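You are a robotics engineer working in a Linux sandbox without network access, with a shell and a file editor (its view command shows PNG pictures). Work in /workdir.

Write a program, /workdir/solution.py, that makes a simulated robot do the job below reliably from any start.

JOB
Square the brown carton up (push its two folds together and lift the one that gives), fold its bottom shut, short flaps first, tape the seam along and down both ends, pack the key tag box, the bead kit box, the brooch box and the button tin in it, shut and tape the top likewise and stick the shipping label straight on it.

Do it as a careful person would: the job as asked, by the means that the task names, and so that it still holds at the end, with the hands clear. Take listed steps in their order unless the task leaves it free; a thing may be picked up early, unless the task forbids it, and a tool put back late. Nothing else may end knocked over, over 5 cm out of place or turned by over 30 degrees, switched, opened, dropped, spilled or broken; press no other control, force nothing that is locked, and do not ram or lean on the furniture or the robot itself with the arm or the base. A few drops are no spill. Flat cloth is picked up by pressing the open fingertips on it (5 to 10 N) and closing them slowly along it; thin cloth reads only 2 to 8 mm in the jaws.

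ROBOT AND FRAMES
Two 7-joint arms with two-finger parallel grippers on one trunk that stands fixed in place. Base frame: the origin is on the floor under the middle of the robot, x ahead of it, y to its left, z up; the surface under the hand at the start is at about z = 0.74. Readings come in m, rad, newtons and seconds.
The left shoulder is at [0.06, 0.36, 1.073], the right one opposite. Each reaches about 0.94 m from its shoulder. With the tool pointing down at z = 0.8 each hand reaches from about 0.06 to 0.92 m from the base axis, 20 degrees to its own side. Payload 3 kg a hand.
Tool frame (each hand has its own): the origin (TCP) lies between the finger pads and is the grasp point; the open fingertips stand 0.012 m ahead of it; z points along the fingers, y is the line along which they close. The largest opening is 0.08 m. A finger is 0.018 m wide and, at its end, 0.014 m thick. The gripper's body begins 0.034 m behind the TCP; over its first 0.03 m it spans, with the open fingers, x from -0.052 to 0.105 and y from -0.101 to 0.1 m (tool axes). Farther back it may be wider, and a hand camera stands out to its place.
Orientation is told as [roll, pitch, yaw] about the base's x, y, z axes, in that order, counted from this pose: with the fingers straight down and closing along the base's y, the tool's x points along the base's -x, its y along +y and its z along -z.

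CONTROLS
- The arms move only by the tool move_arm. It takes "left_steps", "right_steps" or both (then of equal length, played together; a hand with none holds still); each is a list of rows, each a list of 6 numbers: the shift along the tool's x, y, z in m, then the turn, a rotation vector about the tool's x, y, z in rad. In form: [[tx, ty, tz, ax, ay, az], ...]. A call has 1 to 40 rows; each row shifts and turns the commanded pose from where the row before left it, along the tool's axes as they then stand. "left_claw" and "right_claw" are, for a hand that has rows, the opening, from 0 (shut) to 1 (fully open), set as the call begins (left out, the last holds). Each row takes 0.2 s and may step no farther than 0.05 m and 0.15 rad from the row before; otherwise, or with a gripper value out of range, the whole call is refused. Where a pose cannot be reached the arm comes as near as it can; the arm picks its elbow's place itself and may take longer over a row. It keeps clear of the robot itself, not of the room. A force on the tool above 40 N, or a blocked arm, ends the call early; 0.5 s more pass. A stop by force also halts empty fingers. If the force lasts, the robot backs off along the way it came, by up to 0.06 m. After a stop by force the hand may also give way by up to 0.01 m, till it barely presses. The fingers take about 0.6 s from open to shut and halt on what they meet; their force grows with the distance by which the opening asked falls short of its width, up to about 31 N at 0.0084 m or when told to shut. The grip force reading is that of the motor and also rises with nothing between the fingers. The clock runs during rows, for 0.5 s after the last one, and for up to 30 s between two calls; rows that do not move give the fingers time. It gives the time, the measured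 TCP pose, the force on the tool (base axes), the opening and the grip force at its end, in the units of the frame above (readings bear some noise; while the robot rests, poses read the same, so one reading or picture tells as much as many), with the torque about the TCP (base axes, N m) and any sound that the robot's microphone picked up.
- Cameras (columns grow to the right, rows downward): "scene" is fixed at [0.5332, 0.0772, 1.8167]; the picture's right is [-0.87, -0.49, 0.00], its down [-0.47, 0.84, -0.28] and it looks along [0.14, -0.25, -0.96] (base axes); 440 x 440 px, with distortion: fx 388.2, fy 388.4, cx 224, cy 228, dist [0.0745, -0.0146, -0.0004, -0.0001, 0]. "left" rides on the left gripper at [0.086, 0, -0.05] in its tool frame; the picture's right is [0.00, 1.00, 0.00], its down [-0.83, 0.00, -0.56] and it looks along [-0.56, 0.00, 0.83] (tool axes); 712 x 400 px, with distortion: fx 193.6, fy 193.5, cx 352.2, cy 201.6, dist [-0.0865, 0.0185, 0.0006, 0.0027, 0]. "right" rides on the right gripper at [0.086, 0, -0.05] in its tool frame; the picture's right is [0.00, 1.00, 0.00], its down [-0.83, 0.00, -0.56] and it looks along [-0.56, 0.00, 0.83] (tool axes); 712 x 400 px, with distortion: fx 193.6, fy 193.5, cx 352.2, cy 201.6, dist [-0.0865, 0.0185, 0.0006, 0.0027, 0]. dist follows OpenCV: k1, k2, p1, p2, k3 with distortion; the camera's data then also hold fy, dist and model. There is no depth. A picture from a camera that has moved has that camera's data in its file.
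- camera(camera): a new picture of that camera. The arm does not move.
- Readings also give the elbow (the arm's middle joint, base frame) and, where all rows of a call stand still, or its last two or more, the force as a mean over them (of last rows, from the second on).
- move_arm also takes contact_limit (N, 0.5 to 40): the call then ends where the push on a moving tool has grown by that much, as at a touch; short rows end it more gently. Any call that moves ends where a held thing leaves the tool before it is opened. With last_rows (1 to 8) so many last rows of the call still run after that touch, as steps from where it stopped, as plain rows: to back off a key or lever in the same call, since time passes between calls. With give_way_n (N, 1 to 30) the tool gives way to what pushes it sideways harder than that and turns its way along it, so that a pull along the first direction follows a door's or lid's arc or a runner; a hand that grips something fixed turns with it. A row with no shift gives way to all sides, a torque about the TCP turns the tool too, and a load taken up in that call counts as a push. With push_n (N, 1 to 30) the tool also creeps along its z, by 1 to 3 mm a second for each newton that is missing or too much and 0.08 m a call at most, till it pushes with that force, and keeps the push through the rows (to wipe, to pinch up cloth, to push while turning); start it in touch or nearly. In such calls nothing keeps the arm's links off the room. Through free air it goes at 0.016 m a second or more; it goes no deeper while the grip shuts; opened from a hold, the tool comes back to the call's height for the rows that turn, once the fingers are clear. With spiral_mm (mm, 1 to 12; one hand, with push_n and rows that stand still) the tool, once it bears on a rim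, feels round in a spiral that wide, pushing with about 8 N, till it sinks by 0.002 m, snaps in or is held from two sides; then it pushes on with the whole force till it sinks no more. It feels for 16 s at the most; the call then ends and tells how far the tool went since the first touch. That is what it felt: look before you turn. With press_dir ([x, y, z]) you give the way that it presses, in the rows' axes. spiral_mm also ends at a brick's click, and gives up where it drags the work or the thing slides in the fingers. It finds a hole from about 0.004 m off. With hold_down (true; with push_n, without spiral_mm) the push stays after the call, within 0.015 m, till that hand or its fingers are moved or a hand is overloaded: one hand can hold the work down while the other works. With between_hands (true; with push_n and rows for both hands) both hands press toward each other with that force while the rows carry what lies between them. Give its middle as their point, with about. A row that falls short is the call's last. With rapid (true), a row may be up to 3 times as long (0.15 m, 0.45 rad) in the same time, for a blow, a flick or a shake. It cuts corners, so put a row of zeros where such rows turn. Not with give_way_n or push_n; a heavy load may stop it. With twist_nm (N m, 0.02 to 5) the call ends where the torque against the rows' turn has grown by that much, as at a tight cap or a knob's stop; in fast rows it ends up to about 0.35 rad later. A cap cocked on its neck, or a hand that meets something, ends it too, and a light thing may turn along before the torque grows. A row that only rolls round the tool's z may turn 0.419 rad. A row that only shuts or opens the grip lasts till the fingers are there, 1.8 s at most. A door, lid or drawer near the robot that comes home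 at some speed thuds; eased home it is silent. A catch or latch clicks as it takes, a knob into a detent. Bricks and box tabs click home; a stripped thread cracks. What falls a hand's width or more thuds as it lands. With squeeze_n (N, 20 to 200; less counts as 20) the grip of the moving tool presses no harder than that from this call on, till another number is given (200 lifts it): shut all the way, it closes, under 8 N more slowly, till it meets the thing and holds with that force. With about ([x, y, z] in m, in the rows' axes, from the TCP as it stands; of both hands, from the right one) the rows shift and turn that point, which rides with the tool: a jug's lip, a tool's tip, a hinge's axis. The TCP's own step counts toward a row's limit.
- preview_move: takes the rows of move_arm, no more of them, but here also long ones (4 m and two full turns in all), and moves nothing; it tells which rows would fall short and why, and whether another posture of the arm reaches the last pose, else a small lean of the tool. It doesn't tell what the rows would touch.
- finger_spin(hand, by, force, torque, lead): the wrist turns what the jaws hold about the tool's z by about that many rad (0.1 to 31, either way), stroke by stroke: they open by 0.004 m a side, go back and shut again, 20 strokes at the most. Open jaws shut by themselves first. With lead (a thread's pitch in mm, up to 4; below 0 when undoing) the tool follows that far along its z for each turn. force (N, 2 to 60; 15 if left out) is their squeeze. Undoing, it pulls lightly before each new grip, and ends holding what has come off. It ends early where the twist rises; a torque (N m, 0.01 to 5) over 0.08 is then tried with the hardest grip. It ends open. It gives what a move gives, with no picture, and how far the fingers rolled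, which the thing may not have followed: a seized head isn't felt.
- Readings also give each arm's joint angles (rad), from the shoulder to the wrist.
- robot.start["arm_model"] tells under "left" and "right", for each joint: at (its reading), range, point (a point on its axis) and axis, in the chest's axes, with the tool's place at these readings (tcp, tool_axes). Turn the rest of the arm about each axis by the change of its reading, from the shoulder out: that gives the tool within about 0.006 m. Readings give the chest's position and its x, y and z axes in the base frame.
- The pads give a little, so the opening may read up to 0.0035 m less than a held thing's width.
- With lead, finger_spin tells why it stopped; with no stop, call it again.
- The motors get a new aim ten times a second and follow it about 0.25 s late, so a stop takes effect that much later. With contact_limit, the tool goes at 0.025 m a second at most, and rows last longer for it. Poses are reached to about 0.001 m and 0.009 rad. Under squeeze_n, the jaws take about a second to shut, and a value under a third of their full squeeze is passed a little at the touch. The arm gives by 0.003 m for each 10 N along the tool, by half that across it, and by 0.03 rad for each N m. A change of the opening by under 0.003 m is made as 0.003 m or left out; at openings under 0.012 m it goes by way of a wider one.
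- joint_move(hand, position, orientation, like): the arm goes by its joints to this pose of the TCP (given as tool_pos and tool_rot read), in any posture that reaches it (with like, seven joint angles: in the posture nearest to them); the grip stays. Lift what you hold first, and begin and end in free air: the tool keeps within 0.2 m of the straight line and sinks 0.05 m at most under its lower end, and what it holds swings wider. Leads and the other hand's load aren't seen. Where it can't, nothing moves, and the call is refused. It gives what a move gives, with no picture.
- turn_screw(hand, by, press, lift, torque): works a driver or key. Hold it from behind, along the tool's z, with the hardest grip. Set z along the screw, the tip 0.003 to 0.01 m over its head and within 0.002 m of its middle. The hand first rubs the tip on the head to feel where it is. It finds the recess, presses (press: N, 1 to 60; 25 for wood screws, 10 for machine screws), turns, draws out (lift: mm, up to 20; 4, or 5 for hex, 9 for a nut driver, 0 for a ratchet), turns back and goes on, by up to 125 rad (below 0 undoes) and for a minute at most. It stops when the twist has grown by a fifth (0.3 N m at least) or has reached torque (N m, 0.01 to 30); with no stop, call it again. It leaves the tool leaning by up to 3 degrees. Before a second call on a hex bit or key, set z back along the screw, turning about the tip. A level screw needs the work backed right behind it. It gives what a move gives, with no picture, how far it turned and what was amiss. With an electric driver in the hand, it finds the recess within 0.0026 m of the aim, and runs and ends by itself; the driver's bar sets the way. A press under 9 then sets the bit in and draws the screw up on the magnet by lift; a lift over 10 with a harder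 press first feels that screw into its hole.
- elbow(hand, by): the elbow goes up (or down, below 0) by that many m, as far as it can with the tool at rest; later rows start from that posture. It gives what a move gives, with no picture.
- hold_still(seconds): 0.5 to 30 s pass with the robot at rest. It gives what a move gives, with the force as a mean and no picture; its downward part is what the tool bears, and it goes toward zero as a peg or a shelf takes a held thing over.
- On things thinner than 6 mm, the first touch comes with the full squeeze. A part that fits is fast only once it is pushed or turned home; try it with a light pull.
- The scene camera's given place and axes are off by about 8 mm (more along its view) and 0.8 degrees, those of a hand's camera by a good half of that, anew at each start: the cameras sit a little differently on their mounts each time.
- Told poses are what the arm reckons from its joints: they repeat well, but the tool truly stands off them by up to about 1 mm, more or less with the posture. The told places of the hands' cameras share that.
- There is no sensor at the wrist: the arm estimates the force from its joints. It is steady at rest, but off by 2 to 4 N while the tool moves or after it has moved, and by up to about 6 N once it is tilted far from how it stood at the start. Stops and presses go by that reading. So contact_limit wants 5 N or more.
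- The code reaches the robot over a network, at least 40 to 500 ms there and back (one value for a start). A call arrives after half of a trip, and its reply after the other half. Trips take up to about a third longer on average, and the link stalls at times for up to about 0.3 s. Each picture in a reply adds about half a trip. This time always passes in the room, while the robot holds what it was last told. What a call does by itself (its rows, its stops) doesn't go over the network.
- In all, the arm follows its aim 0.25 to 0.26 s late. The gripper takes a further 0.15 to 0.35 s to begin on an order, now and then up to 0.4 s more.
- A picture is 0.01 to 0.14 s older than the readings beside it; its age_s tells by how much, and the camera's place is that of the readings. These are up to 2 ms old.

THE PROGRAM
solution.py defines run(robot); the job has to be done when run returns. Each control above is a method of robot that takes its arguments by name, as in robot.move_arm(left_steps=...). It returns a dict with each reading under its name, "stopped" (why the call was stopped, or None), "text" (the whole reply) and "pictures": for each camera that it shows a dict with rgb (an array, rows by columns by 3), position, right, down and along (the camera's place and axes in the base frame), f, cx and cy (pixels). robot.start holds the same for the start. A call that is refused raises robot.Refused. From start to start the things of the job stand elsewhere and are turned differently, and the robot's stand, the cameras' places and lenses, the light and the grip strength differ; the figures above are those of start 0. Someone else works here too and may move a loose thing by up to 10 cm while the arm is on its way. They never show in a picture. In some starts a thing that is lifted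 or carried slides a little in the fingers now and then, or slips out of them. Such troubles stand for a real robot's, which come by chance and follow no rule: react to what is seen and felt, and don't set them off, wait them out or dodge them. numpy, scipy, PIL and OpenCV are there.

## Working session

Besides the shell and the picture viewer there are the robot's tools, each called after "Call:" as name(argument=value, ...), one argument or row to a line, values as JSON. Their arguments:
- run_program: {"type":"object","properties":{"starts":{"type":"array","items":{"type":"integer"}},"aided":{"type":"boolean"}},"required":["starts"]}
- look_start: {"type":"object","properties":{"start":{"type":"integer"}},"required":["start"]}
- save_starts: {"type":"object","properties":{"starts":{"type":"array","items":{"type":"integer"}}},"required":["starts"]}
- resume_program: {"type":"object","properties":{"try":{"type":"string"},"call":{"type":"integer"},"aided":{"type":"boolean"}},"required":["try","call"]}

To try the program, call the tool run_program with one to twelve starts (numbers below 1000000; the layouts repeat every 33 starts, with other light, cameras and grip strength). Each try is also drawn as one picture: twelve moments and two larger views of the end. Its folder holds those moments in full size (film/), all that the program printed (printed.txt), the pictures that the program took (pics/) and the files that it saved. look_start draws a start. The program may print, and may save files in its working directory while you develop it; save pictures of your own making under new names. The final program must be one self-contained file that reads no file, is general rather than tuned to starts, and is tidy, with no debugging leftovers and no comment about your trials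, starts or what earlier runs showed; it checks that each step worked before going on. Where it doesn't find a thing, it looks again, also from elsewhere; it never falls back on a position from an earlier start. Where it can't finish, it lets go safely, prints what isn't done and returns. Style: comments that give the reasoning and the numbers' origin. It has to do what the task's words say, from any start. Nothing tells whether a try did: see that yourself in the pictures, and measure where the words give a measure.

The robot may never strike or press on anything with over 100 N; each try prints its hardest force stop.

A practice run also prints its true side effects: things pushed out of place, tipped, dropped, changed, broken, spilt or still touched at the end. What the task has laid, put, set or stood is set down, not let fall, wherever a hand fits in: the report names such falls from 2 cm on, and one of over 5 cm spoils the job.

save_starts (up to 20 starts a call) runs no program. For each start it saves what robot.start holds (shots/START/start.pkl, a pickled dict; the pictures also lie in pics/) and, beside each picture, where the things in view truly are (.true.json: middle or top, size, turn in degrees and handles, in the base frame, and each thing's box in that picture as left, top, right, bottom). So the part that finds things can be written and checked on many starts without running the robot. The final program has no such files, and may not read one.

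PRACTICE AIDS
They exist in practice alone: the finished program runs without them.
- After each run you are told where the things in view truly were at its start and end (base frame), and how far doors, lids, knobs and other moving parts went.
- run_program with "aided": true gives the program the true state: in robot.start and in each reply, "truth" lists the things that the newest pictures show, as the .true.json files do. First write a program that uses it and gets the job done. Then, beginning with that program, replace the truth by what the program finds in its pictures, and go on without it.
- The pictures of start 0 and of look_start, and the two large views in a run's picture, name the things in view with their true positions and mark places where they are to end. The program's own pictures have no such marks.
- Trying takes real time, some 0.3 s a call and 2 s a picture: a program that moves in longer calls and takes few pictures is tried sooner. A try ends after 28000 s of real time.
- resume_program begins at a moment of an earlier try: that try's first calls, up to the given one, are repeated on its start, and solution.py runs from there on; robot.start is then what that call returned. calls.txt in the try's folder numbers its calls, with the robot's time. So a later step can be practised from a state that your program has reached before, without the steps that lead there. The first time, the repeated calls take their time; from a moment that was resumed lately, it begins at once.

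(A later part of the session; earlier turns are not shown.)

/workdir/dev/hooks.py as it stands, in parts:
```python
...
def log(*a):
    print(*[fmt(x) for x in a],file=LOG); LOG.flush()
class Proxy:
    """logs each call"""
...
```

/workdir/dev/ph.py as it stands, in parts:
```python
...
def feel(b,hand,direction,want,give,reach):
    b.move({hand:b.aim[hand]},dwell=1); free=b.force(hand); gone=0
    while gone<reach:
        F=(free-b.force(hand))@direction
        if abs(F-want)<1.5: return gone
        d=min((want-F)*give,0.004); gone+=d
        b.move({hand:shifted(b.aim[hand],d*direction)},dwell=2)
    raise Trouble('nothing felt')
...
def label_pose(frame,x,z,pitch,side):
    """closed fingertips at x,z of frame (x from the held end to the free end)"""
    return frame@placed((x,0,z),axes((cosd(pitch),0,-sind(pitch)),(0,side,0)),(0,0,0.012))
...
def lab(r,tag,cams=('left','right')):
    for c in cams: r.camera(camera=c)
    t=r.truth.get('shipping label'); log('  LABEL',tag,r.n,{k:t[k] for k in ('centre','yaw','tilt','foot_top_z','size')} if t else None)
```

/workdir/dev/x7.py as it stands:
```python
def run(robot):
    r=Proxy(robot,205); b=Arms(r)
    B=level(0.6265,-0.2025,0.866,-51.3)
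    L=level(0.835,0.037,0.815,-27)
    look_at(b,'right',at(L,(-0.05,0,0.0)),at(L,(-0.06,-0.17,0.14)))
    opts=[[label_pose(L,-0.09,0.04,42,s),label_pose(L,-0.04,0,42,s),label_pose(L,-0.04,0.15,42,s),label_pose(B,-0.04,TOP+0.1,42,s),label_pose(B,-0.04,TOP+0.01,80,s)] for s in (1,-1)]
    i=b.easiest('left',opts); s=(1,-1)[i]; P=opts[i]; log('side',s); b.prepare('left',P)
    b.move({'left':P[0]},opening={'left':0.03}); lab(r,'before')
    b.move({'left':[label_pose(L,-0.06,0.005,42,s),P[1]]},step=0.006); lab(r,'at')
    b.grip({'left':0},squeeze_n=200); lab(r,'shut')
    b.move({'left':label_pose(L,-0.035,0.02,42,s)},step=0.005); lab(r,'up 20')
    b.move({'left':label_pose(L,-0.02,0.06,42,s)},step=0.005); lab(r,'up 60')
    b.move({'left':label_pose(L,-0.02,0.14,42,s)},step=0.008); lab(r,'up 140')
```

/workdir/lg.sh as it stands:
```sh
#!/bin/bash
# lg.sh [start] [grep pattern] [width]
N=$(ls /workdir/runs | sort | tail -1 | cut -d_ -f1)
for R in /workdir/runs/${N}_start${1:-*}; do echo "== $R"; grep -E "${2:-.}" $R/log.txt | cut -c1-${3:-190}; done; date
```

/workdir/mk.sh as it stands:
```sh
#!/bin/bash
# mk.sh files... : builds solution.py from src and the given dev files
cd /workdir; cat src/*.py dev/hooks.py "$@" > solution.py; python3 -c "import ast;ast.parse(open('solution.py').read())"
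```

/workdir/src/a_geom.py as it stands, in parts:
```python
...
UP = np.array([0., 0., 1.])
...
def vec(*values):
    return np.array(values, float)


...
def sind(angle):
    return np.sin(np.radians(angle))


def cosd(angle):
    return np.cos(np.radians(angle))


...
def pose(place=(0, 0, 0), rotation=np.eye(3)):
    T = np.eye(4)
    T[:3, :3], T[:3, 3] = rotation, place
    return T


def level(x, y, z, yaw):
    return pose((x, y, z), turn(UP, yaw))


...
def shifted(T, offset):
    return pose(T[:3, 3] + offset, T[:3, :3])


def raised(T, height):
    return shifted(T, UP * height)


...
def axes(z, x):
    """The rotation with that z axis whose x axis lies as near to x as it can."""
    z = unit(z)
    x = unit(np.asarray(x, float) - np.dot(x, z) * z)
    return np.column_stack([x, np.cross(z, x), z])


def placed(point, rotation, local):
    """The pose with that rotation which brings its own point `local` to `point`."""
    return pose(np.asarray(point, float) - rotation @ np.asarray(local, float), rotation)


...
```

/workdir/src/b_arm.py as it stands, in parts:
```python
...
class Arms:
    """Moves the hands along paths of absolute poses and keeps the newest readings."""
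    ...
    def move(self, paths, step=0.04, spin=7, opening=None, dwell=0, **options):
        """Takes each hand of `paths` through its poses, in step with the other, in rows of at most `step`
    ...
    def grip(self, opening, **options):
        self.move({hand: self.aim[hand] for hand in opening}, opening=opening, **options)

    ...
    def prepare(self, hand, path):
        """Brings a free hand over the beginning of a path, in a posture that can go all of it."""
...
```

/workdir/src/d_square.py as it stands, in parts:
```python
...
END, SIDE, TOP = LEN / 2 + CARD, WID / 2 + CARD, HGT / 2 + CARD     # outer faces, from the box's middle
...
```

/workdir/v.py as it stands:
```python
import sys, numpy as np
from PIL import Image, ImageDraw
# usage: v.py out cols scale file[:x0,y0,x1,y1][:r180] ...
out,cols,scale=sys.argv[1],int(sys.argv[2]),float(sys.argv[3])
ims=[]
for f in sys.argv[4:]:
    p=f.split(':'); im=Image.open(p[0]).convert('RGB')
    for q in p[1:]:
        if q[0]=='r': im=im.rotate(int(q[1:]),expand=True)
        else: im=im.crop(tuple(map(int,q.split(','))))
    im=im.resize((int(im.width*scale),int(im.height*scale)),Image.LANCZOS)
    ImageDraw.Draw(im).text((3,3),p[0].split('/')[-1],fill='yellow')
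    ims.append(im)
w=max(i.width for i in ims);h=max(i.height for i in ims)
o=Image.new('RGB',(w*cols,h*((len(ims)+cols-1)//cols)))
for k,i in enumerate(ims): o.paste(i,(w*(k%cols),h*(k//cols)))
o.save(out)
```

Call:
resume_program(
  try="075_start15",
  call=205,
  aided=true,
)

```text
start 15: the program crashed; ended at 394 s after 1 calls; force stops 1, the hardest at 60 N; side effects: none; picture: runs/088_start15/film.png
truly, at the start (base frame, m): brown carton middle [0.623, -0.202, 0.742], turned -93.0 degrees; key tag box middle [0.573, 0.063, 0.754], turned 80.0 degrees; brown carton inside top [0.578, -0.2, 0.818], turned -93.0 degrees; bead kit box middle [0.567, 0.178, 0.757], turned 12.0 degrees; brooch box middle [0.735, 0.208, 0.756], turned -22.0 degrees; button tin middle [0.725, 0.06, 0.754], turned 59.0 degrees; shipping label middle [0.835, 0.037, 0.815], turned -117.0 degrees; brown carton left wall middle [0.624, -0.167, 0.748], turned to 2.0 degrees (shut 90.0, open 0.0); brown carton left bottom flap middle [0.539, -0.163, 0.748], turned to 0.0 degrees (shut 90.0, open 0.0); brown carton front bottom flap middle [0.534, -0.198, 0.742], turned to 0.0 degrees (shut 90.0, open 0.0); brown carton back wall middle [0.616, -0.351, 0.751], turned to 178.0 degrees (shut 90.0, open 0.0); brown carton left top flap middle [0.709, -0.17, 0.748], turned to 0.0 degrees (shut 90.0, open 0.0); brown carton front top flap middle [0.711, -0.205, 0.742], turned to 0.0 degrees (shut 90.0, open 0.0); brown carton back bottom flap middle [0.527, -0.347, 0.751], turned to 0.0 degrees (shut 90.0, open 0.0); brown carton back top flap middle [0.705, -0.355, 0.751], turned to 0.0 degrees (shut 90.0, open 0.0); brown carton right wall middle [0.614,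 -0.387, 0.744], turned to 2.0 degrees (shut 90.0, open 0.0)
truly, at the end (base frame, m): brown carton middle [0.686, -0.156, 0.866], turned 130.0 degrees; key tag box middle [0.573, 0.063, 0.754], turned 80.0 degrees; brown carton inside top [0.627, -0.205, 0.911], turned 130.0 degrees; bead kit box middle [0.567, 0.178, 0.757], turned 12.0 degrees; brooch box middle [0.735, 0.208, 0.756], turned -22.0 degrees; button tin middle [0.725, 0.06, 0.754], turned 59.0 degrees; shipping label middle [0.835, 0.037, 0.815], turned -117.0 degrees; brown carton front bottom flap middle [0.657, -0.18, 0.917], turned to 90.3 degrees (shut 90.0, open 0.0); brown carton right bottom flap middle [0.578, -0.147, 0.913], turned to 90.0 degrees (shut 90.0, open 0.0); brown carton back bottom flap middle [0.594, -0.226, 0.917], turned to 90.3 degrees (shut 90.0, open 0.0); brown carton left bottom flap middle [0.674, -0.259, 0.913], turned to 90.0 degrees (shut 90.0, open 0.0); brown carton right wall middle [0.554, -0.117, 0.866], turned to 88.0 degrees (shut 90.0, open 0.0); brown carton back wall middle [0.565, -0.251, 0.866], turned to 92.0 degrees (shut 90.0, open 0.0); brown carton left wall middle [0.697, -0.289, 0.866], turned to 88.0 degrees (shut 90.0, open 0.0); brown carton front top flap middle [0.686, -0.156, 0.778], turned to 0.4 degrees (shut 90.0, open 0.0); brown carton back top flap middle [0.566, -0.25, 0.778], turned to 1.0 degrees (shut 90.0, open 0.0)
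truly, parts that move: brown carton left wall turns from 90 (shut) to 0 (open) degrees: 2 at the start, 2 to 135 on the way, 88 at the end; brown carton left bottom flap turns from 90 (shut) to 0 (open) degrees: 0 at the start, 0 to 147.6 on the way, 90 at the end; brown carton front bottom flap turns from 90 (shut) to 0 (open) degrees: 0 at the start, 0 to 90.3 on the way, 90.3 at the end; brown carton back wall turns from 90 (shut) to 0 (open) degrees: 178 at the start, 45 to 178 on the way, 92 at the end; brown carton left top flap turns from 90 (shut) to 0 (open) degrees: 0 at the start, 0 to 0 on the way, -0 at the end; brown carton front top flap turns from 90 (shut) to 0 (open) degrees: 0 at the start, 0 to 1.7 on the way, 0.4 at the end; brown carton back bottom flap turns from 90 (shut) to 0 (open) degrees: 0 at the start, 0 to 90.3 on the way, 90.3 at the end; brown carton back top flap turns from 90 (shut) to 0 (open) degrees: 0 at the start, 0 to 1.7 on the way, 1 at the end
Traceback (most recent call last):
  File "solution.py", line 709, in run
    look_at(b,'right',at(L,(-0.05,0,0.0)),at(L,(-0.06,-0.17,0.14)))
    ~~~~~~~^^^^^^^^^^^^^^^^^^^^^^^^^^^^^^^^^^^^^^^^^^^^^^^^^^^^^^^^
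  File "solution.py", line 701, in look_at
    T=opts[b.easiest(hand,opts)][0]; b.prepare(hand,[T,T]); b.move({hand:T})
                                     ~~~~~~~~~^^^^^^^^^^^^
  File "solution.py", line 316, in prepare
    self.move({hand: way})
    ~~~~~~~~~^^^^^^^^^^^^^
  File "solution.py", line 277, in move
    raise Trouble(stopped)
<run_path>.Trouble: stopped in row 22 (left hand): the force on the tool passed its limit at 60 N (the readings are from after the stop) (hand on the other arm); the commanded pose is now the measured one
```

```bash
cd /workdir; ./lg.sh 15 . 200 | tail -40; R=$(ls -d runs/*_start15 | tail -1); python3 v.py tmp/a.png 2 1.0 $(ls $R/pics/*right.png)
```

```text
== /workdir/runs/088_start15
#206 t394  R [0.681 -0.131 1.098] F[0.4 1.8 2.5] w0.0499 >> stopped in row 22 (left hand): the force on the tool passed its limit at 60 N (the readings are from after the stop) (hand on the other arm)
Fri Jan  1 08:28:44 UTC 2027ls: cannot access 'runs/088_start15/pics/*right.png': No such file or directory
Traceback (most recent call last):
  File "/workdir/v.py", line 14, in <module>
    w=max(i.width for i in ims);h=max(i.height for i in ims)
ValueError: max() iterable argument is empty
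```

View /workdir/tmp/a.png

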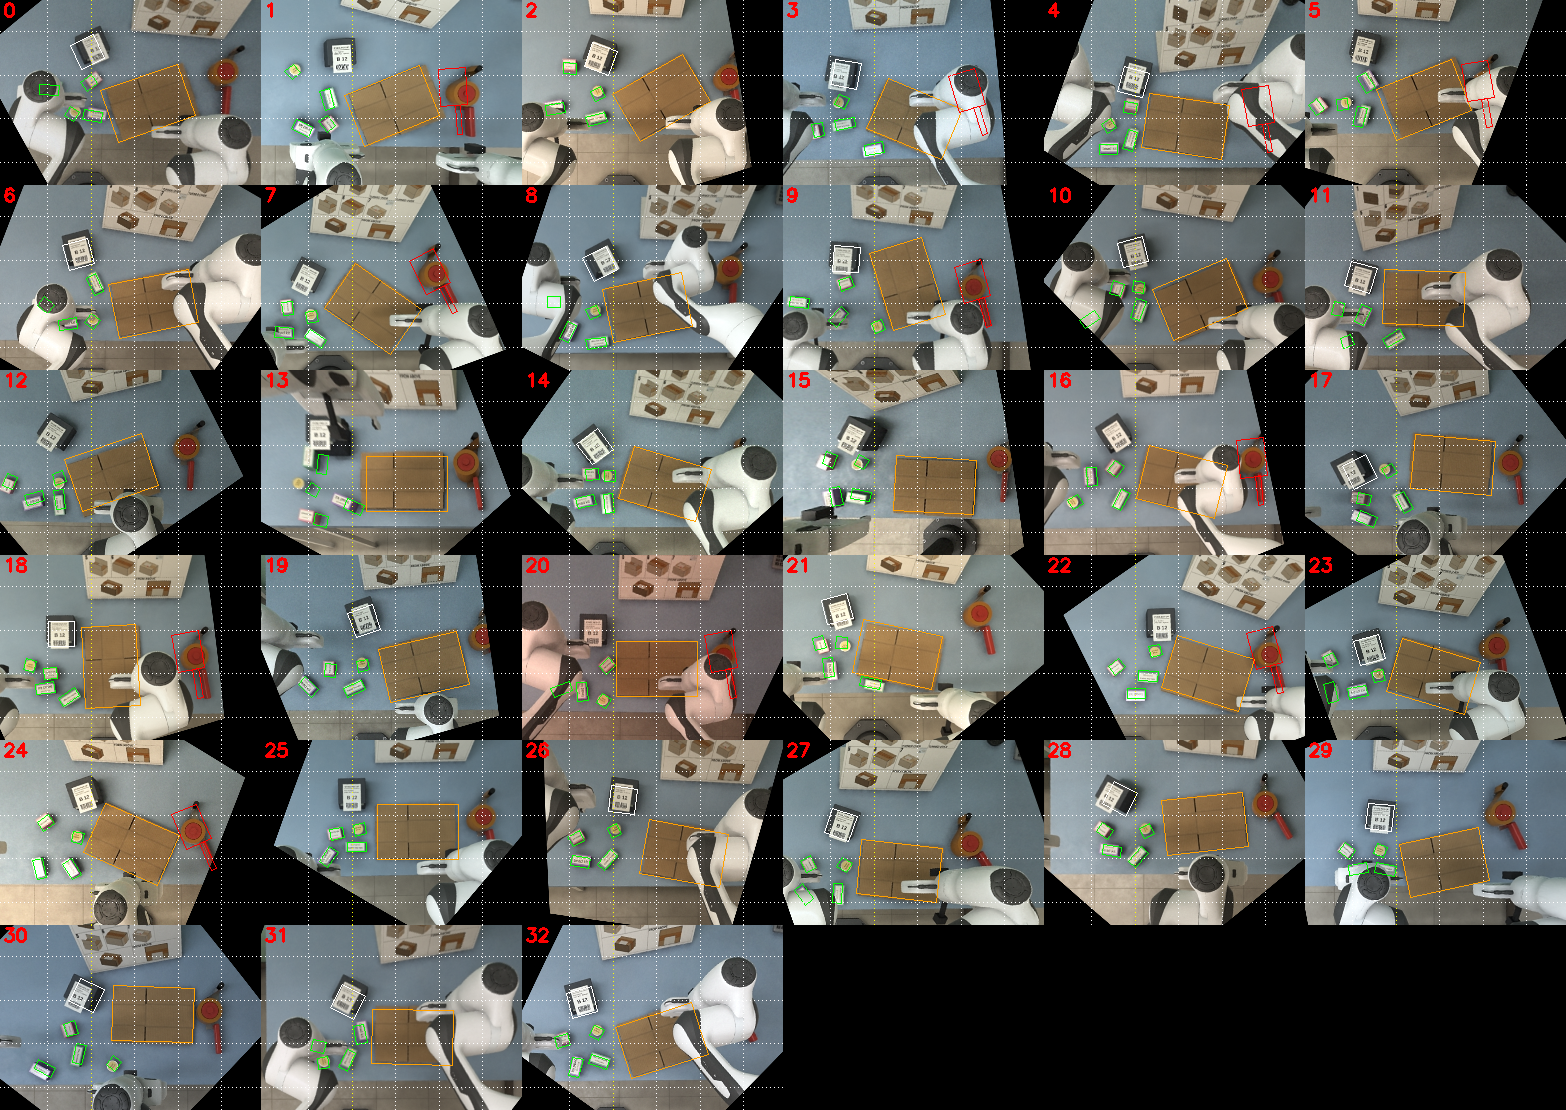

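```bash
cd /workdir; sed -i "s/^    look_at(b,'right'/    park(b,'left'); look_at(b,'right'/" dev/x7.py; ./mk.sh dev/ph.py dev/x7.py; rm -f tmp/a.png
```

```text
(no output)
```

Call:
resume_program(
  try="075_start15",
  call=205,
  aided=true,
)

```text
start 15: the program ran to its end; ended at 421 s after 24 calls; force stops 0; side effects: order label is still touched; picture: runs/089_start15/film.png
truly, at the start (base frame, m): brown carton middle [0.623, -0.202, 0.742], turned -93.0 degrees; key tag box middle [0.573, 0.063, 0.754], turned 80.0 degrees; brown carton inside top [0.578, -0.2, 0.818], turned -93.0 degrees; bead kit box middle [0.567, 0.178, 0.757], turned 12.0 degrees; brooch box middle [0.735, 0.208, 0.756], turned -22.0 degrees; button tin middle [0.725, 0.06, 0.754], turned 59.0 degrees; shipping label middle [0.835, 0.037, 0.815], turned -117.0 degrees; brown carton left wall middle [0.624, -0.167, 0.748], turned to 2.0 degrees (shut 90.0, open 0.0); brown carton left bottom flap middle [0.539, -0.163, 0.748], turned to 0.0 degrees (shut 90.0, open 0.0); brown carton front bottom flap middle [0.534, -0.198, 0.742], turned to 0.0 degrees (shut 90.0, open 0.0); brown carton back wall middle [0.616, -0.351, 0.751], turned to 178.0 degrees (shut 90.0, open 0.0); brown carton left top flap middle [0.709, -0.17, 0.748], turned to 0.0 degrees (shut 90.0, open 0.0); brown carton front top flap middle [0.711, -0.205, 0.742], turned to 0.0 degrees (shut 90.0, open 0.0); brown carton back bottom flap middle [0.527, -0.347, 0.751], turned to 0.0 degrees (shut 90.0, open 0.0); brown carton back top flap middle [0.705, -0.355, 0.751], turned to 0.0 degrees (shut 90.0, open 0.0); brown carton right wall middle [0.614, -0.387, 0.744], turned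 to 2.0 degrees (shut 90.0, open 0.0)
truly, at the end (base frame, m): brown carton middle [0.686, -0.156, 0.866], turned 130.0 degrees; key tag box middle [0.573, 0.063, 0.754], turned 80.0 degrees; brown carton inside top [0.627, -0.205, 0.911], turned 130.0 degrees; bead kit box middle [0.567, 0.178, 0.757], turned 12.0 degrees; brooch box middle [0.735, 0.208, 0.756], turned -22.0 degrees; button tin middle [0.725, 0.06, 0.754], turned 59.0 degrees; shipping label middle [0.842, 0.037, 0.91], turned -118.0 degrees; label feeder middle [0.859, 0.025, 0.777], turned -117.0 degrees; brown carton front bottom flap middle [0.657, -0.18, 0.917], turned to 90.3 degrees (shut 90.0, open 0.0); brown carton front top flap middle [0.686, -0.156, 0.778], turned to 0.4 degrees (shut 90.0, open 0.0); brown carton left bottom flap middle [0.674, -0.259, 0.913], turned to 90.0 degrees (shut 90.0, open 0.0); brown carton back bottom flap middle [0.594, -0.226, 0.917], turned to 90.3 degrees (shut 90.0, open 0.0); brown carton right top flap middle [0.554, -0.117, 0.782], turned to 0.1 degrees (shut 90.0, open 0.0); brown carton left wall middle [0.697, -0.289, 0.866], turned to 88.0 degrees (shut 90.0, open 0.0); brown carton back wall middle [0.565, -0.251, 0.866], turned to 92.0 degrees (shut 90.0, open 0.0); brown carton left top flap middle [0.697, -0.289, 0.782], turned to -0.0 degrees (shut 90.0, open 0.0)
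truly, parts that move: brown carton left wall turns from 90 (shut) to 0 (open) degrees: 2 at the start, 2 to 88 on the way, 88 at the end; brown carton left bottom flap turns from 90 (shut) to 0 (open) degrees: 0 at the start, 0 to 90 on the way, 90 at the end; brown carton front bottom flap turns from 90 (shut) to 0 (open) degrees: 0 at the start, 0 to 90.3 on the way, 90.3 at the end; brown carton back wall turns from 90 (shut) to 0 (open) degrees: 178 at the start, 92 to 178 on the way, 92 at the end; brown carton left top flap turns from 90 (shut) to 0 (open) degrees: 0 at the start, 0 to 0 on the way, -0 at the end; brown carton front top flap turns from 90 (shut) to 0 (open) degrees: 0 at the start, 0 to 0.4 on the way, 0.4 at the end; brown carton back bottom flap turns from 90 (shut) to 0 (open) degrees: 0 at the start, 0 to 90.3 on the way, 90.3 at the end; brown carton back top flap turns from 90 (shut) to 0 (open) degrees: 0 at the start, 0 to 1 on the way, 1 at the end
```

```bash
cd /workdir; ./lg.sh 15 . 200 | tail -40; R=$(ls -d runs/*_start15 | tail -1); python3 v.py tmp/a.png 3 1.0 $(for f in $R/pics/*right.png; do echo $f:130,0,580,330; done)
```

```text
== /workdir/runs/089_start15
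#206 t389  L [0.57 -0.131 1.1] F[-1.6 0.6 -1.1] w0.0800 
#207 t394 joint_move L [0.4 0.4 1.15] F[0.6 1.3 0.5] w0.0800 q[0.89 -0.99 -0.71 2.46 -0.58 1.55 0.47] 
#208 t399  R [0.673 -0.041 1.1] F[1.6 1.2 1.2] w0.0499 
#209 t402  R [0.754 -0.005 0.933] F[1 -0.2 2.2] w0.0499 
side 1
#210 t403  L [0.4 0.4 1.15] F[0 1.6 -1.6] w0.0800 
#211 t406 joint_move L [0.746 0.082 1.1] F[-1.7 0.2 -0.7] w0.0800 q[-0.62 0.64 1.09 1.81 -1.21 0.32 -0.86] 
#212 t408  L [0.746 0.082 0.863] F[0.2 -0.3 -2.3] w0.0295 
  LABEL before 214 {'centre': [0.835, 0.037, 0.815], 'yaw': -117.0, 'tilt': 0, 'foot_top_z': [0.814, 0.816], 'size': [0.076, 0.114, 0.0]}
#215 t412  L [0.792 0.06 0.823] F[-0.4 0.5 0.1] w0.0295 
  LABEL at 217 {'centre': [0.835, 0.037, 0.815], 'yaw': -117.0, 'tilt': 0, 'foot_top_z': [0.814, 0.816], 'size': [0.076, 0.114, 0.0]}
#218 t414  L [0.79 0.06 0.832] F[-8.4 6 15.8] w0.0033 
  LABEL shut 220 {'centre': [0.838, 0.035, 0.823], 'yaw': -117.0, 'tilt': 0, 'foot_top_z': [0.815, 0.831], 'size': [0.076, 0.114, 0.0]}
#221 t415  L [0.795 0.058 0.842] F[-3.5 1 -0.5] w0.0003 
  LABEL up 20 223 {'centre': [0.841, 0.034, 0.829], 'yaw': -117.0, 'tilt': 2, 'foot_top_z': [0.815, 0.842], 'size': [0.076, 0.114, 0.0]}
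#224 t418  L [0.809 0.05 0.882] F[-0.3 0 -1.3] w0.0003 
  LABEL up 60 226 {'centre': [0.85, 0.029, 0.849], 'yaw': -117.0, 'tilt': 37, 'foot_top_z': [0.815, 0.882], 'size': [0.076, 0.114, 0.0]}
#227 t421  L [0.809 0.053 0.953] F[-3.8 3.9 -20.8] w0.0003 
  LABEL up 140 229 {'centre': [0.842, 0.037, 0.91], 'yaw': -118.0, 'tilt': 52, 'foot_top_z': [0.866, 0.954], 'size': [0.076, 0.114, 0.0]}
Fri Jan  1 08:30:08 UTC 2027
```

View /workdir/tmp/a.png

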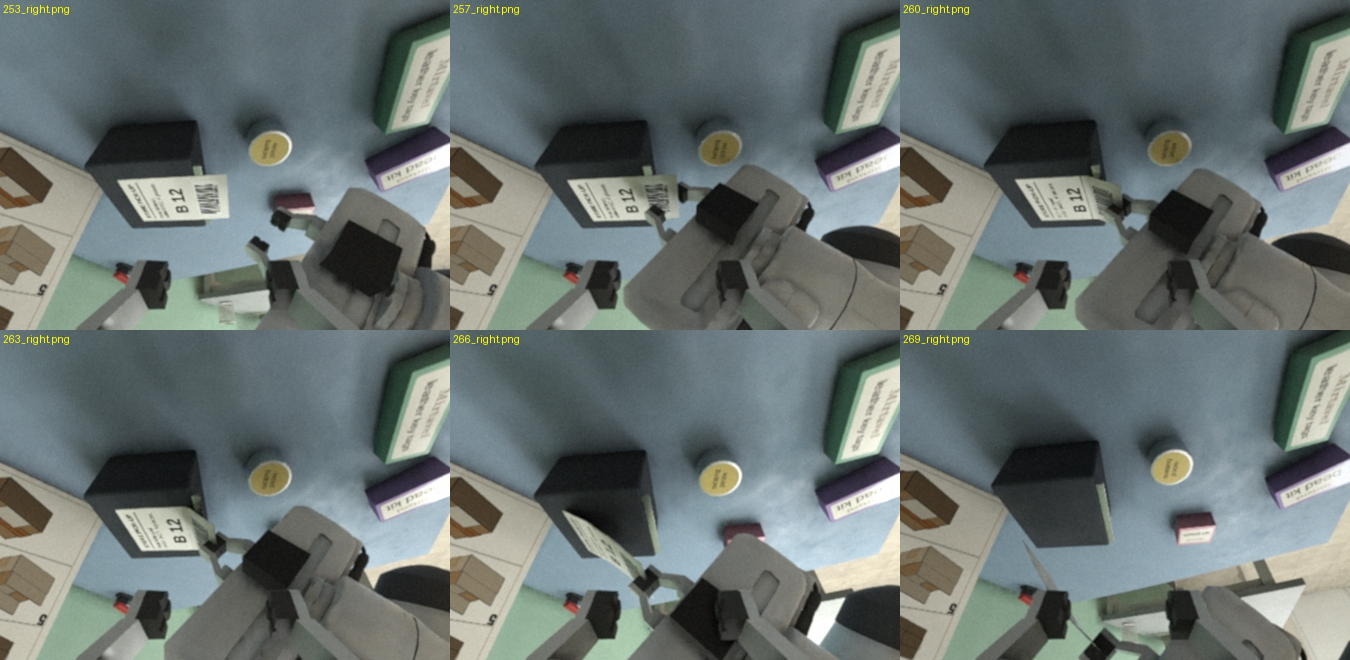

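```bash
cd /workdir; cat > dev/x7.py <<'EOF'
def run(robot):
    r=Proxy(robot,229); b=Arms(r)
    B=level(0.6265,-0.2025,0.866,-51.3)@pose((0,-0.03,TOP)); s=1
    b.move({'left':shifted(b.aim['left'],vec(-0.05,0.1,0.1))})
    R=lambda x,z: B@placed((x,0,z),axes((-sind(10),0,-cosd(10)),(1,0,0)),(0,0,0.012))
    b.prepare('right',[R(0.16,0.06),R(0.04,0),R(-0.05,0)]); b.move({'right':R(0.16,0.06)},opening={'right':0.04})
    arc=lambda a,p: label_pose(B,0.057-0.096*cosd(a),0.096*sind(a),p,s)
    b.move({'left':[raised(arc(50,42),0.05),raised(arc(50,42),0.01)]},step=0.02); lab(r,'over')
    b.move({'left':arc(50,42)},step=0.004); lab(r,'touch')
    b.move({'left':[arc(a,42) for a in (42,34,26)]},step=0.005); lab(r,'26')
    b.move({'left':[label_pose(B,-0.034,0.028,48,s),label_pose(B,-0.036,0.014,55,s)]},step=0.004); lab(r,'laid')
    b.move({'right':[R(0.04,0.03),R(0.04,0.005)]},step=0.012); log(feel(b,'right',-UP,7,0.0004,0.02)); lab(r,'pressed')
    b.grip({'left':0.012}); lab(r,'open')
    b.move({'left':label_pose(B,-0.07,0.02,55,s)},step=0.004); lab(r,'out')
    b.move({'left':label_pose(B,-0.15,0.1,55,s)},step=0.015); lab(r,'away')
EOF
./mk.sh dev/ph.py dev/x7.py; rm -f tmp/a.png
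```

```text
(no output)
```

Call:
resume_program(
  try="089_start15",
  call=24,
  aided=true,
)

```text
start 15: the program crashed; ended at 78 s after 26 calls; force stops 0; side effects: none; picture: runs/090_start15/film.png
truly, at the start (base frame, m): brown carton middle [0.623, -0.202, 0.742], turned -93.0 degrees; key tag box middle [0.573, 0.063, 0.754], turned 80.0 degrees; brown carton inside top [0.578, -0.2, 0.818], turned -93.0 degrees; bead kit box middle [0.567, 0.178, 0.757], turned 12.0 degrees; brooch box middle [0.735, 0.208, 0.756], turned -22.0 degrees; button tin middle [0.725, 0.06, 0.754], turned 59.0 degrees; shipping label middle [0.835, 0.037, 0.815], turned -117.0 degrees; brown carton left wall middle [0.624, -0.167, 0.748], turned to 2.0 degrees (shut 90.0, open 0.0); brown carton left bottom flap middle [0.539, -0.163, 0.748], turned to 0.0 degrees (shut 90.0, open 0.0); brown carton front bottom flap middle [0.534, -0.198, 0.742], turned to 0.0 degrees (shut 90.0, open 0.0); brown carton back wall middle [0.616, -0.351, 0.751], turned to 178.0 degrees (shut 90.0, open 0.0); brown carton left top flap middle [0.709, -0.17, 0.748], turned to 0.0 degrees (shut 90.0, open 0.0); brown carton front top flap middle [0.711, -0.205, 0.742], turned to 0.0 degrees (shut 90.0, open 0.0); brown carton back bottom flap middle [0.527, -0.347, 0.751], turned to 0.0 degrees (shut 90.0, open 0.0); brown carton back top flap middle [0.705, -0.355, 0.751], turned to 0.0 degrees (shut 90.0, open 0.0); brown carton right wall middle [0.614, -0.387, 0.744], turned to 2.0 degrees (shut 90.0, open 0.0)
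truly, at the end (base frame, m): brown carton middle [0.621, -0.264, 0.742], turned -93.0 degrees; bead kit box middle [0.567, 0.178, 0.757], turned 12.0 degrees; brooch box middle [0.735, 0.208, 0.756], turned -22.0 degrees; button tin middle [0.725, 0.06, 0.754], turned 59.0 degrees; shipping label middle [0.835, 0.037, 0.815], turned -117.0 degrees; brown carton back wall middle [0.621, -0.27, 0.895], turned to 92.6 degrees (shut 90.0, open 0.0); brown carton back top flap middle [0.709, -0.275, 0.895], turned to -0.0 degrees (shut 90.0, open 0.0); brown carton back bottom flap middle [0.532, -0.265, 0.895], turned to -0.0 degrees (shut 90.0, open 0.0); brown carton left wall middle [0.627, -0.155, 0.819], turned to 87.4 degrees (shut 90.0, open 0.0); brown carton left bottom flap middle [0.542, -0.151, 0.819], turned to -0.0 degrees (shut 90.0, open 0.0); brown carton left top flap middle [0.712, -0.16, 0.819], turned to -0.0 degrees (shut 90.0, open 0.0); brown carton right wall middle [0.615, -0.379, 0.819], turned to 87.4 degrees (shut 90.0, open 0.0); brown carton right top flap middle [0.7, -0.383, 0.818], turned to 0.1 degrees (shut 90.0, open 0.0); brown carton right bottom flap middle [0.53, -0.374, 0.818], turned to -0.0 degrees (shut 90.0, open 0.0); brown carton front top flap middle [0.71, -0.268, 0.742], turned to 0.1 degrees (shut 90.0, open 0.0); red tape gun middle [0.72, -0.591, 0.769], turned -4.0 degrees
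truly, parts that move: brown carton left wall turns from 90 (shut) to 0 (open) degrees: 2 at the start, 2 to 135 on the way, 87.4 at the end; brown carton left bottom flap turns from 90 (shut) to 0 (open) degrees: 0 at the start, 0 to 0 on the way, -0 at the end; brown carton front bottom flap turns from 90 (shut) to 0 (open) degrees: 0 at the start, 0 to 0 on the way, 0 at the end; brown carton back wall turns from 90 (shut) to 0 (open) degrees: 178 at the start, 45 to 178 on the way, 92.6 at the end; brown carton left top flap turns from 90 (shut) to 0 (open) degrees: 0 at the start, 0 to 0 on the way, -0 at the end; brown carton front top flap turns from 90 (shut) to 0 (open) degrees: 0 at the start, 0 to 0.1 on the way, 0.1 at the end; brown carton back bottom flap turns from 90 (shut) to 0 (open) degrees: 0 at the start, 0 to 0 on the way, -0 at the end; brown carton back top flap turns from 90 (shut) to 0 (open) degrees: 0 at the start, 0 to 0 on the way, -0 at the end
Traceback (most recent call last):
  File "solution.py", line 716, in run
    b.move({'right':[R(0.04,0.03),R(0.04,0.005)]},step=0.012); log(feel(b,'right',-UP,7,0.0004,0.02)); lab(r,'pressed')
                                                                   ~~~~^^^^^^^^^^^^^^^^^^^^^^^^^^^^^
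  File "solution.py", line 580, in feel
    raise Trouble('nothing felt')
<run_path>.Trouble: nothing felt
```

Call:
resume_program(
  try="089_start15",
  call=229,
  aided=true,
)

```text
start 15: the program crashed; ended at 423 s after 1 calls; force stops 0; side effects: order label is still touched; picture: runs/091_start15/film.png
truly, at the start (base frame, m): brown carton middle [0.623, -0.202, 0.742], turned -93.0 degrees; key tag box middle [0.573, 0.063, 0.754], turned 80.0 degrees; brown carton inside top [0.578, -0.2, 0.818], turned -93.0 degrees; bead kit box middle [0.567, 0.178, 0.757], turned 12.0 degrees; brooch box middle [0.735, 0.208, 0.756], turned -22.0 degrees; button tin middle [0.725, 0.06, 0.754], turned 59.0 degrees; shipping label middle [0.835, 0.037, 0.815], turned -117.0 degrees; brown carton left wall middle [0.624, -0.167, 0.748], turned to 2.0 degrees (shut 90.0, open 0.0); brown carton left bottom flap middle [0.539, -0.163, 0.748], turned to 0.0 degrees (shut 90.0, open 0.0); brown carton front bottom flap middle [0.534, -0.198, 0.742], turned to 0.0 degrees (shut 90.0, open 0.0); brown carton back wall middle [0.616, -0.351, 0.751], turned to 178.0 degrees (shut 90.0, open 0.0); brown carton left top flap middle [0.709, -0.17, 0.748], turned to 0.0 degrees (shut 90.0, open 0.0); brown carton front top flap middle [0.711, -0.205, 0.742], turned to 0.0 degrees (shut 90.0, open 0.0); brown carton back bottom flap middle [0.527, -0.347, 0.751], turned to 0.0 degrees (shut 90.0, open 0.0); brown carton back top flap middle [0.705, -0.355, 0.751], turned to 0.0 degrees (shut 90.0, open 0.0); brown carton right wall middle [0.614, -0.387, 0.744], turned to 2.0 degrees (shut 90.0, open 0.0)
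truly, at the end (base frame, m): brown carton middle [0.686, -0.156, 0.866], turned 130.0 degrees; key tag box middle [0.573, 0.063, 0.754], turned 80.0 degrees; brown carton inside top [0.627, -0.205, 0.911], turned 130.0 degrees; bead kit box middle [0.567, 0.178, 0.757], turned 12.0 degrees; brooch box middle [0.735, 0.208, 0.756], turned -22.0 degrees; button tin middle [0.725, 0.06, 0.754], turned 59.0 degrees; shipping label middle [0.792, 0.136, 1.018], turned -117.0 degrees; label feeder middle [0.859, 0.025, 0.777], turned -117.0 degrees; brown carton front bottom flap middle [0.657, -0.18, 0.917], turned to 90.3 degrees (shut 90.0, open 0.0); brown carton right bottom flap middle [0.578, -0.147, 0.913], turned to 90.0 degrees (shut 90.0, open 0.0); brown carton right wall middle [0.554, -0.117, 0.866], turned to 88.0 degrees (shut 90.0, open 0.0); brown carton left bottom flap middle [0.674, -0.259, 0.913], turned to 90.0 degrees (shut 90.0, open 0.0); brown carton back bottom flap middle [0.594, -0.226, 0.917], turned to 90.3 degrees (shut 90.0, open 0.0); brown carton left wall middle [0.697, -0.289, 0.866], turned to 88.0 degrees (shut 90.0, open 0.0); brown carton back wall middle [0.565, -0.251, 0.866], turned to 92.0 degrees (shut 90.0, open 0.0); brown carton left top flap middle [0.697, -0.289, 0.782], turned to -0.0 degrees (shut 90.0, open 0.0)
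truly, parts that move: brown carton left wall turns from 90 (shut) to 0 (open) degrees: 2 at the start, 2 to 88 on the way, 88 at the end; brown carton left bottom flap turns from 90 (shut) to 0 (open) degrees: 0 at the start, 0 to 90 on the way, 90 at the end; brown carton front bottom flap turns from 90 (shut) to 0 (open) degrees: 0 at the start, 0 to 90.3 on the way, 90.3 at the end; brown carton back wall turns from 90 (shut) to 0 (open) degrees: 178 at the start, 92 to 178 on the way, 92 at the end; brown carton left top flap turns from 90 (shut) to 0 (open) degrees: 0 at the start, 0 to 0 on the way, -0 at the end; brown carton front top flap turns from 90 (shut) to 0 (open) degrees: 0 at the start, 0 to 0.4 on the way, 0.4 at the end; brown carton back bottom flap turns from 90 (shut) to 0 (open) degrees: 0 at the start, 0 to 90.3 on the way, 90.3 at the end; brown carton back top flap turns from 90 (shut) to 0 (open) degrees: 0 at the start, 0 to 1 on the way, 1 at the end
Traceback (most recent call last):
  File "solution.py", line 708, in run
    b.move({'left':shifted(b.aim['left'],vec(-0.05,0.1,0.1))})
    ~~~~~~^^^^^^^^^^^^^^^^^^^^^^^^^^^^^^^^^^^^^^^^^^^^^^^^^^^^
  File "solution.py", line 277, in move
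    raise Trouble(stopped)
<run_path>.Trouble: the left hand fell short
```

```bash
cd /workdir; ./lg.sh 15 . 200 | sed "s/'//g; s/, size.*//" | tail -40; R=$(ls -d runs/*_start15 | tail -1); python3 v.py tmp/a.png 4 1.0 $(for f in $R/pics/*left.png; do echo $f:190,60,540,360; done)
```

```text
== /workdir/runs/091_start15
#230 t423  L [0.76 0.151 1.062] F[-0.7 -0.6 -1.4] w0.0003 
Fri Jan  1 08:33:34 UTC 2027Traceback (most recent call last):
  File "/workdir/v.py", line 7, in <module>
    p=f.split(':'); im=Image.open(p[0]).convert('RGB')
                       ~~~~~~~~~~^^^^^^
    fp = builtins.open(filename, "rb")
FileNotFoundError: [Errno 2] No such file or directory: 'runs/091_start15/pics/*left.png'
```

View /workdir/tmp/a.png

```text
The path /workdir/tmp/a.png does not exist. Please provide a valid path.
```

```bash
cd /workdir; sed -i "s/^    b.move({'left':shifted(b.aim\['left'\],vec(-0.05,0.1,0.1))})/    try: b.move({'left':shifted(b.aim['left'],vec(-0.05,0.1,0.1))})\n    except Trouble: pass/" dev/x7.py; ./mk.sh dev/ph.py dev/x7.py
```

```text
(no output)
```

Call:
resume_program(
  try="089_start15",
  call=229,
  aided=true,
)

```text
start 15: the program ran to its end; ended at 454 s after 29 calls; force stops 0; side effects: order label is still touched; picture: runs/092_start15/film.png
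truly, at the start (base frame, m): brown carton middle [0.623, -0.202, 0.742], turned -93.0 degrees; key tag box middle [0.573, 0.063, 0.754], turned 80.0 degrees; brown carton inside top [0.578, -0.2, 0.818], turned -93.0 degrees; bead kit box middle [0.567, 0.178, 0.757], turned 12.0 degrees; brooch box middle [0.735, 0.208, 0.756], turned -22.0 degrees; button tin middle [0.725, 0.06, 0.754], turned 59.0 degrees; shipping label middle [0.835, 0.037, 0.815], turned -117.0 degrees; brown carton left wall middle [0.624, -0.167, 0.748], turned to 2.0 degrees (shut 90.0, open 0.0); brown carton left bottom flap middle [0.539, -0.163, 0.748], turned to 0.0 degrees (shut 90.0, open 0.0); brown carton front bottom flap middle [0.534, -0.198, 0.742], turned to 0.0 degrees (shut 90.0, open 0.0); brown carton back wall middle [0.616, -0.351, 0.751], turned to 178.0 degrees (shut 90.0, open 0.0); brown carton left top flap middle [0.709, -0.17, 0.748], turned to 0.0 degrees (shut 90.0, open 0.0); brown carton front top flap middle [0.711, -0.205, 0.742], turned to 0.0 degrees (shut 90.0, open 0.0); brown carton back bottom flap middle [0.527, -0.347, 0.751], turned to 0.0 degrees (shut 90.0, open 0.0); brown carton back top flap middle [0.705, -0.355, 0.751], turned to 0.0 degrees (shut 90.0, open 0.0); brown carton right wall middle [0.614, -0.387, 0.744], turned to 2.0 degrees (shut 90.0, open 0.0)
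truly, at the end (base frame, m): brown carton middle [0.684, -0.154, 0.866], turned 130.0 degrees; key tag box middle [0.573, 0.063, 0.754], turned 80.0 degrees; brown carton inside top [0.625, -0.203, 0.911], turned 130.0 degrees; bead kit box middle [0.567, 0.178, 0.757], turned 12.0 degrees; brooch box middle [0.735, 0.208, 0.756], turned -22.0 degrees; button tin middle [0.725, 0.06, 0.754], turned 59.0 degrees; shipping label middle [0.603, -0.22, 0.919], turned -142.0 degrees; brown carton back bottom flap middle [0.592, -0.224, 0.917], turned to 90.3 degrees (shut 90.0, open 0.0); brown carton left bottom flap middle [0.672, -0.257, 0.913], turned to 90.0 degrees (shut 90.0, open 0.0); brown carton front bottom flap middle [0.655, -0.178, 0.917], turned to 90.3 degrees (shut 90.0, open 0.0); brown carton back wall middle [0.563, -0.248, 0.866], turned to 92.0 degrees (shut 90.0, open 0.0); brown carton left wall middle [0.695, -0.287, 0.866], turned to 88.0 degrees (shut 90.0, open 0.0); brown carton right bottom flap middle [0.576, -0.145, 0.913], turned to 90.0 degrees (shut 90.0, open 0.0); brown carton back top flap middle [0.563, -0.248, 0.778], turned to 0.6 degrees (shut 90.0, open 0.0); brown carton left top flap middle [0.695, -0.287, 0.782], turned to -0.0 degrees (shut 90.0, open 0.0); brown carton right wall middle [0.552, -0.115, 0.866], turned to 88.0 degrees (shut 90.0, open 0.0)
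truly, parts that move: brown carton left wall turns from 90 (shut) to 0 (open) degrees: 2 at the start, 2 to 88 on the way, 88 at the end; brown carton left bottom flap turns from 90 (shut) to 0 (open) degrees: 0 at the start, 0 to 90 on the way, 90 at the end; brown carton front bottom flap turns from 90 (shut) to 0 (open) degrees: 0 at the start, 0 to 90.3 on the way, 90.3 at the end; brown carton back wall turns from 90 (shut) to 0 (open) degrees: 178 at the start, 92 to 178 on the way, 92 at the end; brown carton left top flap turns from 90 (shut) to 0 (open) degrees: 0 at the start, 0 to 0 on the way, -0 at the end; brown carton front top flap turns from 90 (shut) to 0 (open) degrees: 0 at the start, 0 to 0.4 on the way, -0 at the end; brown carton back bottom flap turns from 90 (shut) to 0 (open) degrees: 0 at the start, 0 to 90.3 on the way, 90.3 at the end; brown carton back top flap turns from 90 (shut) to 0 (open) degrees: 0 at the start, 0 to 1.4 on the way, 0.6 at the end
```

```bash
cd /workdir; ./lg.sh 15 . 200 | sed "s/'//g; s/, size.*//" | tail -40; R=$(ls -d runs/*_start15 | tail -1); python3 v.py tmp/a.png 4 1.0 $(for f in $R/pics/*left.png; do echo $f:190,60,540,360; done)
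```

```text
== /workdir/runs/092_start15
#230 t423  L [0.76 0.152 1.062] F[-0.7 -0.6 -1.4] w0.0003 
#231 t427  R [0.68 -0.341 1.098] F[0.9 0.9 2.1] w0.0499 
#232 t428  R [0.704 -0.344 0.989] F[0.4 1.9 1.6] w0.0400 
#233 t433  L [0.594 -0.21 1.011] F[-1.7 1.2 -0.7] w0.0003 
  LABEL over 235 {centre: [0.617, -0.239, 0.967], yaw: -141.0, tilt: 52, foot_top_z: [0.924, 1.011]
#236 t434  L [0.594 -0.21 1] F[-1.2 1.6 -1.1] w0.0003 
  LABEL touch 238 {centre: [0.62, -0.241, 0.96], yaw: -141.0, tilt: 48, foot_top_z: [0.919, 1.001]
#239 t437  L [0.579 -0.19 0.969] F[-2.5 -0.2 -1.3] w0.0003 
  LABEL 26 241 {centre: [0.61, -0.229, 0.944], yaw: -141.0, tilt: 25, foot_top_z: [0.919, 0.969]
#242 t440  L [0.576 -0.188 0.949] F[-1 -0.7 9.9] w0.0003 
  LABEL laid 244 {centre: [0.607, -0.226, 0.934], yaw: -142.0, tilt: 2, foot_top_z: [0.919, 0.949]
#245 t444  R [0.627 -0.252 0.933] F[0 1.9 6.4] w0.0399 
#246 t444  R [0.627 -0.252 0.933] F[0.2 2.1 6] w0.0400 
#247 t446  R [0.627 -0.252 0.933] F[-1.4 3 11.6] w0.0399 
0.0028
  LABEL pressed 249 {centre: [0.606, -0.226, 0.934], yaw: -142.0, tilt: 2, foot_top_z: [0.919, 0.949]
#250 t448  L [0.576 -0.187 0.95] F[-2.2 -0.5 -2.4] w0.0123 
  LABEL open 252 {centre: [0.605, -0.224, 0.932], yaw: -142.0, tilt: 0, foot_top_z: [0.919, 0.946]
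#253 t451  L [0.554 -0.161 0.949] F[0.5 2.2 -1.8] w0.0123 
  LABEL out 255 {centre: [0.602, -0.22, 0.919], yaw: -142.0, tilt: 0, foot_top_z: [0.919, 0.919]
#256 t453  L [0.505 -0.098 1.028] F[-1 -0.7 -0.3] w0.0123 
  LABEL away 258 {centre: [0.603, -0.22, 0.919], yaw: -142.0, tilt: 0, foot_top_z: [0.919, 0.919]
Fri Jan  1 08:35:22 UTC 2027
```

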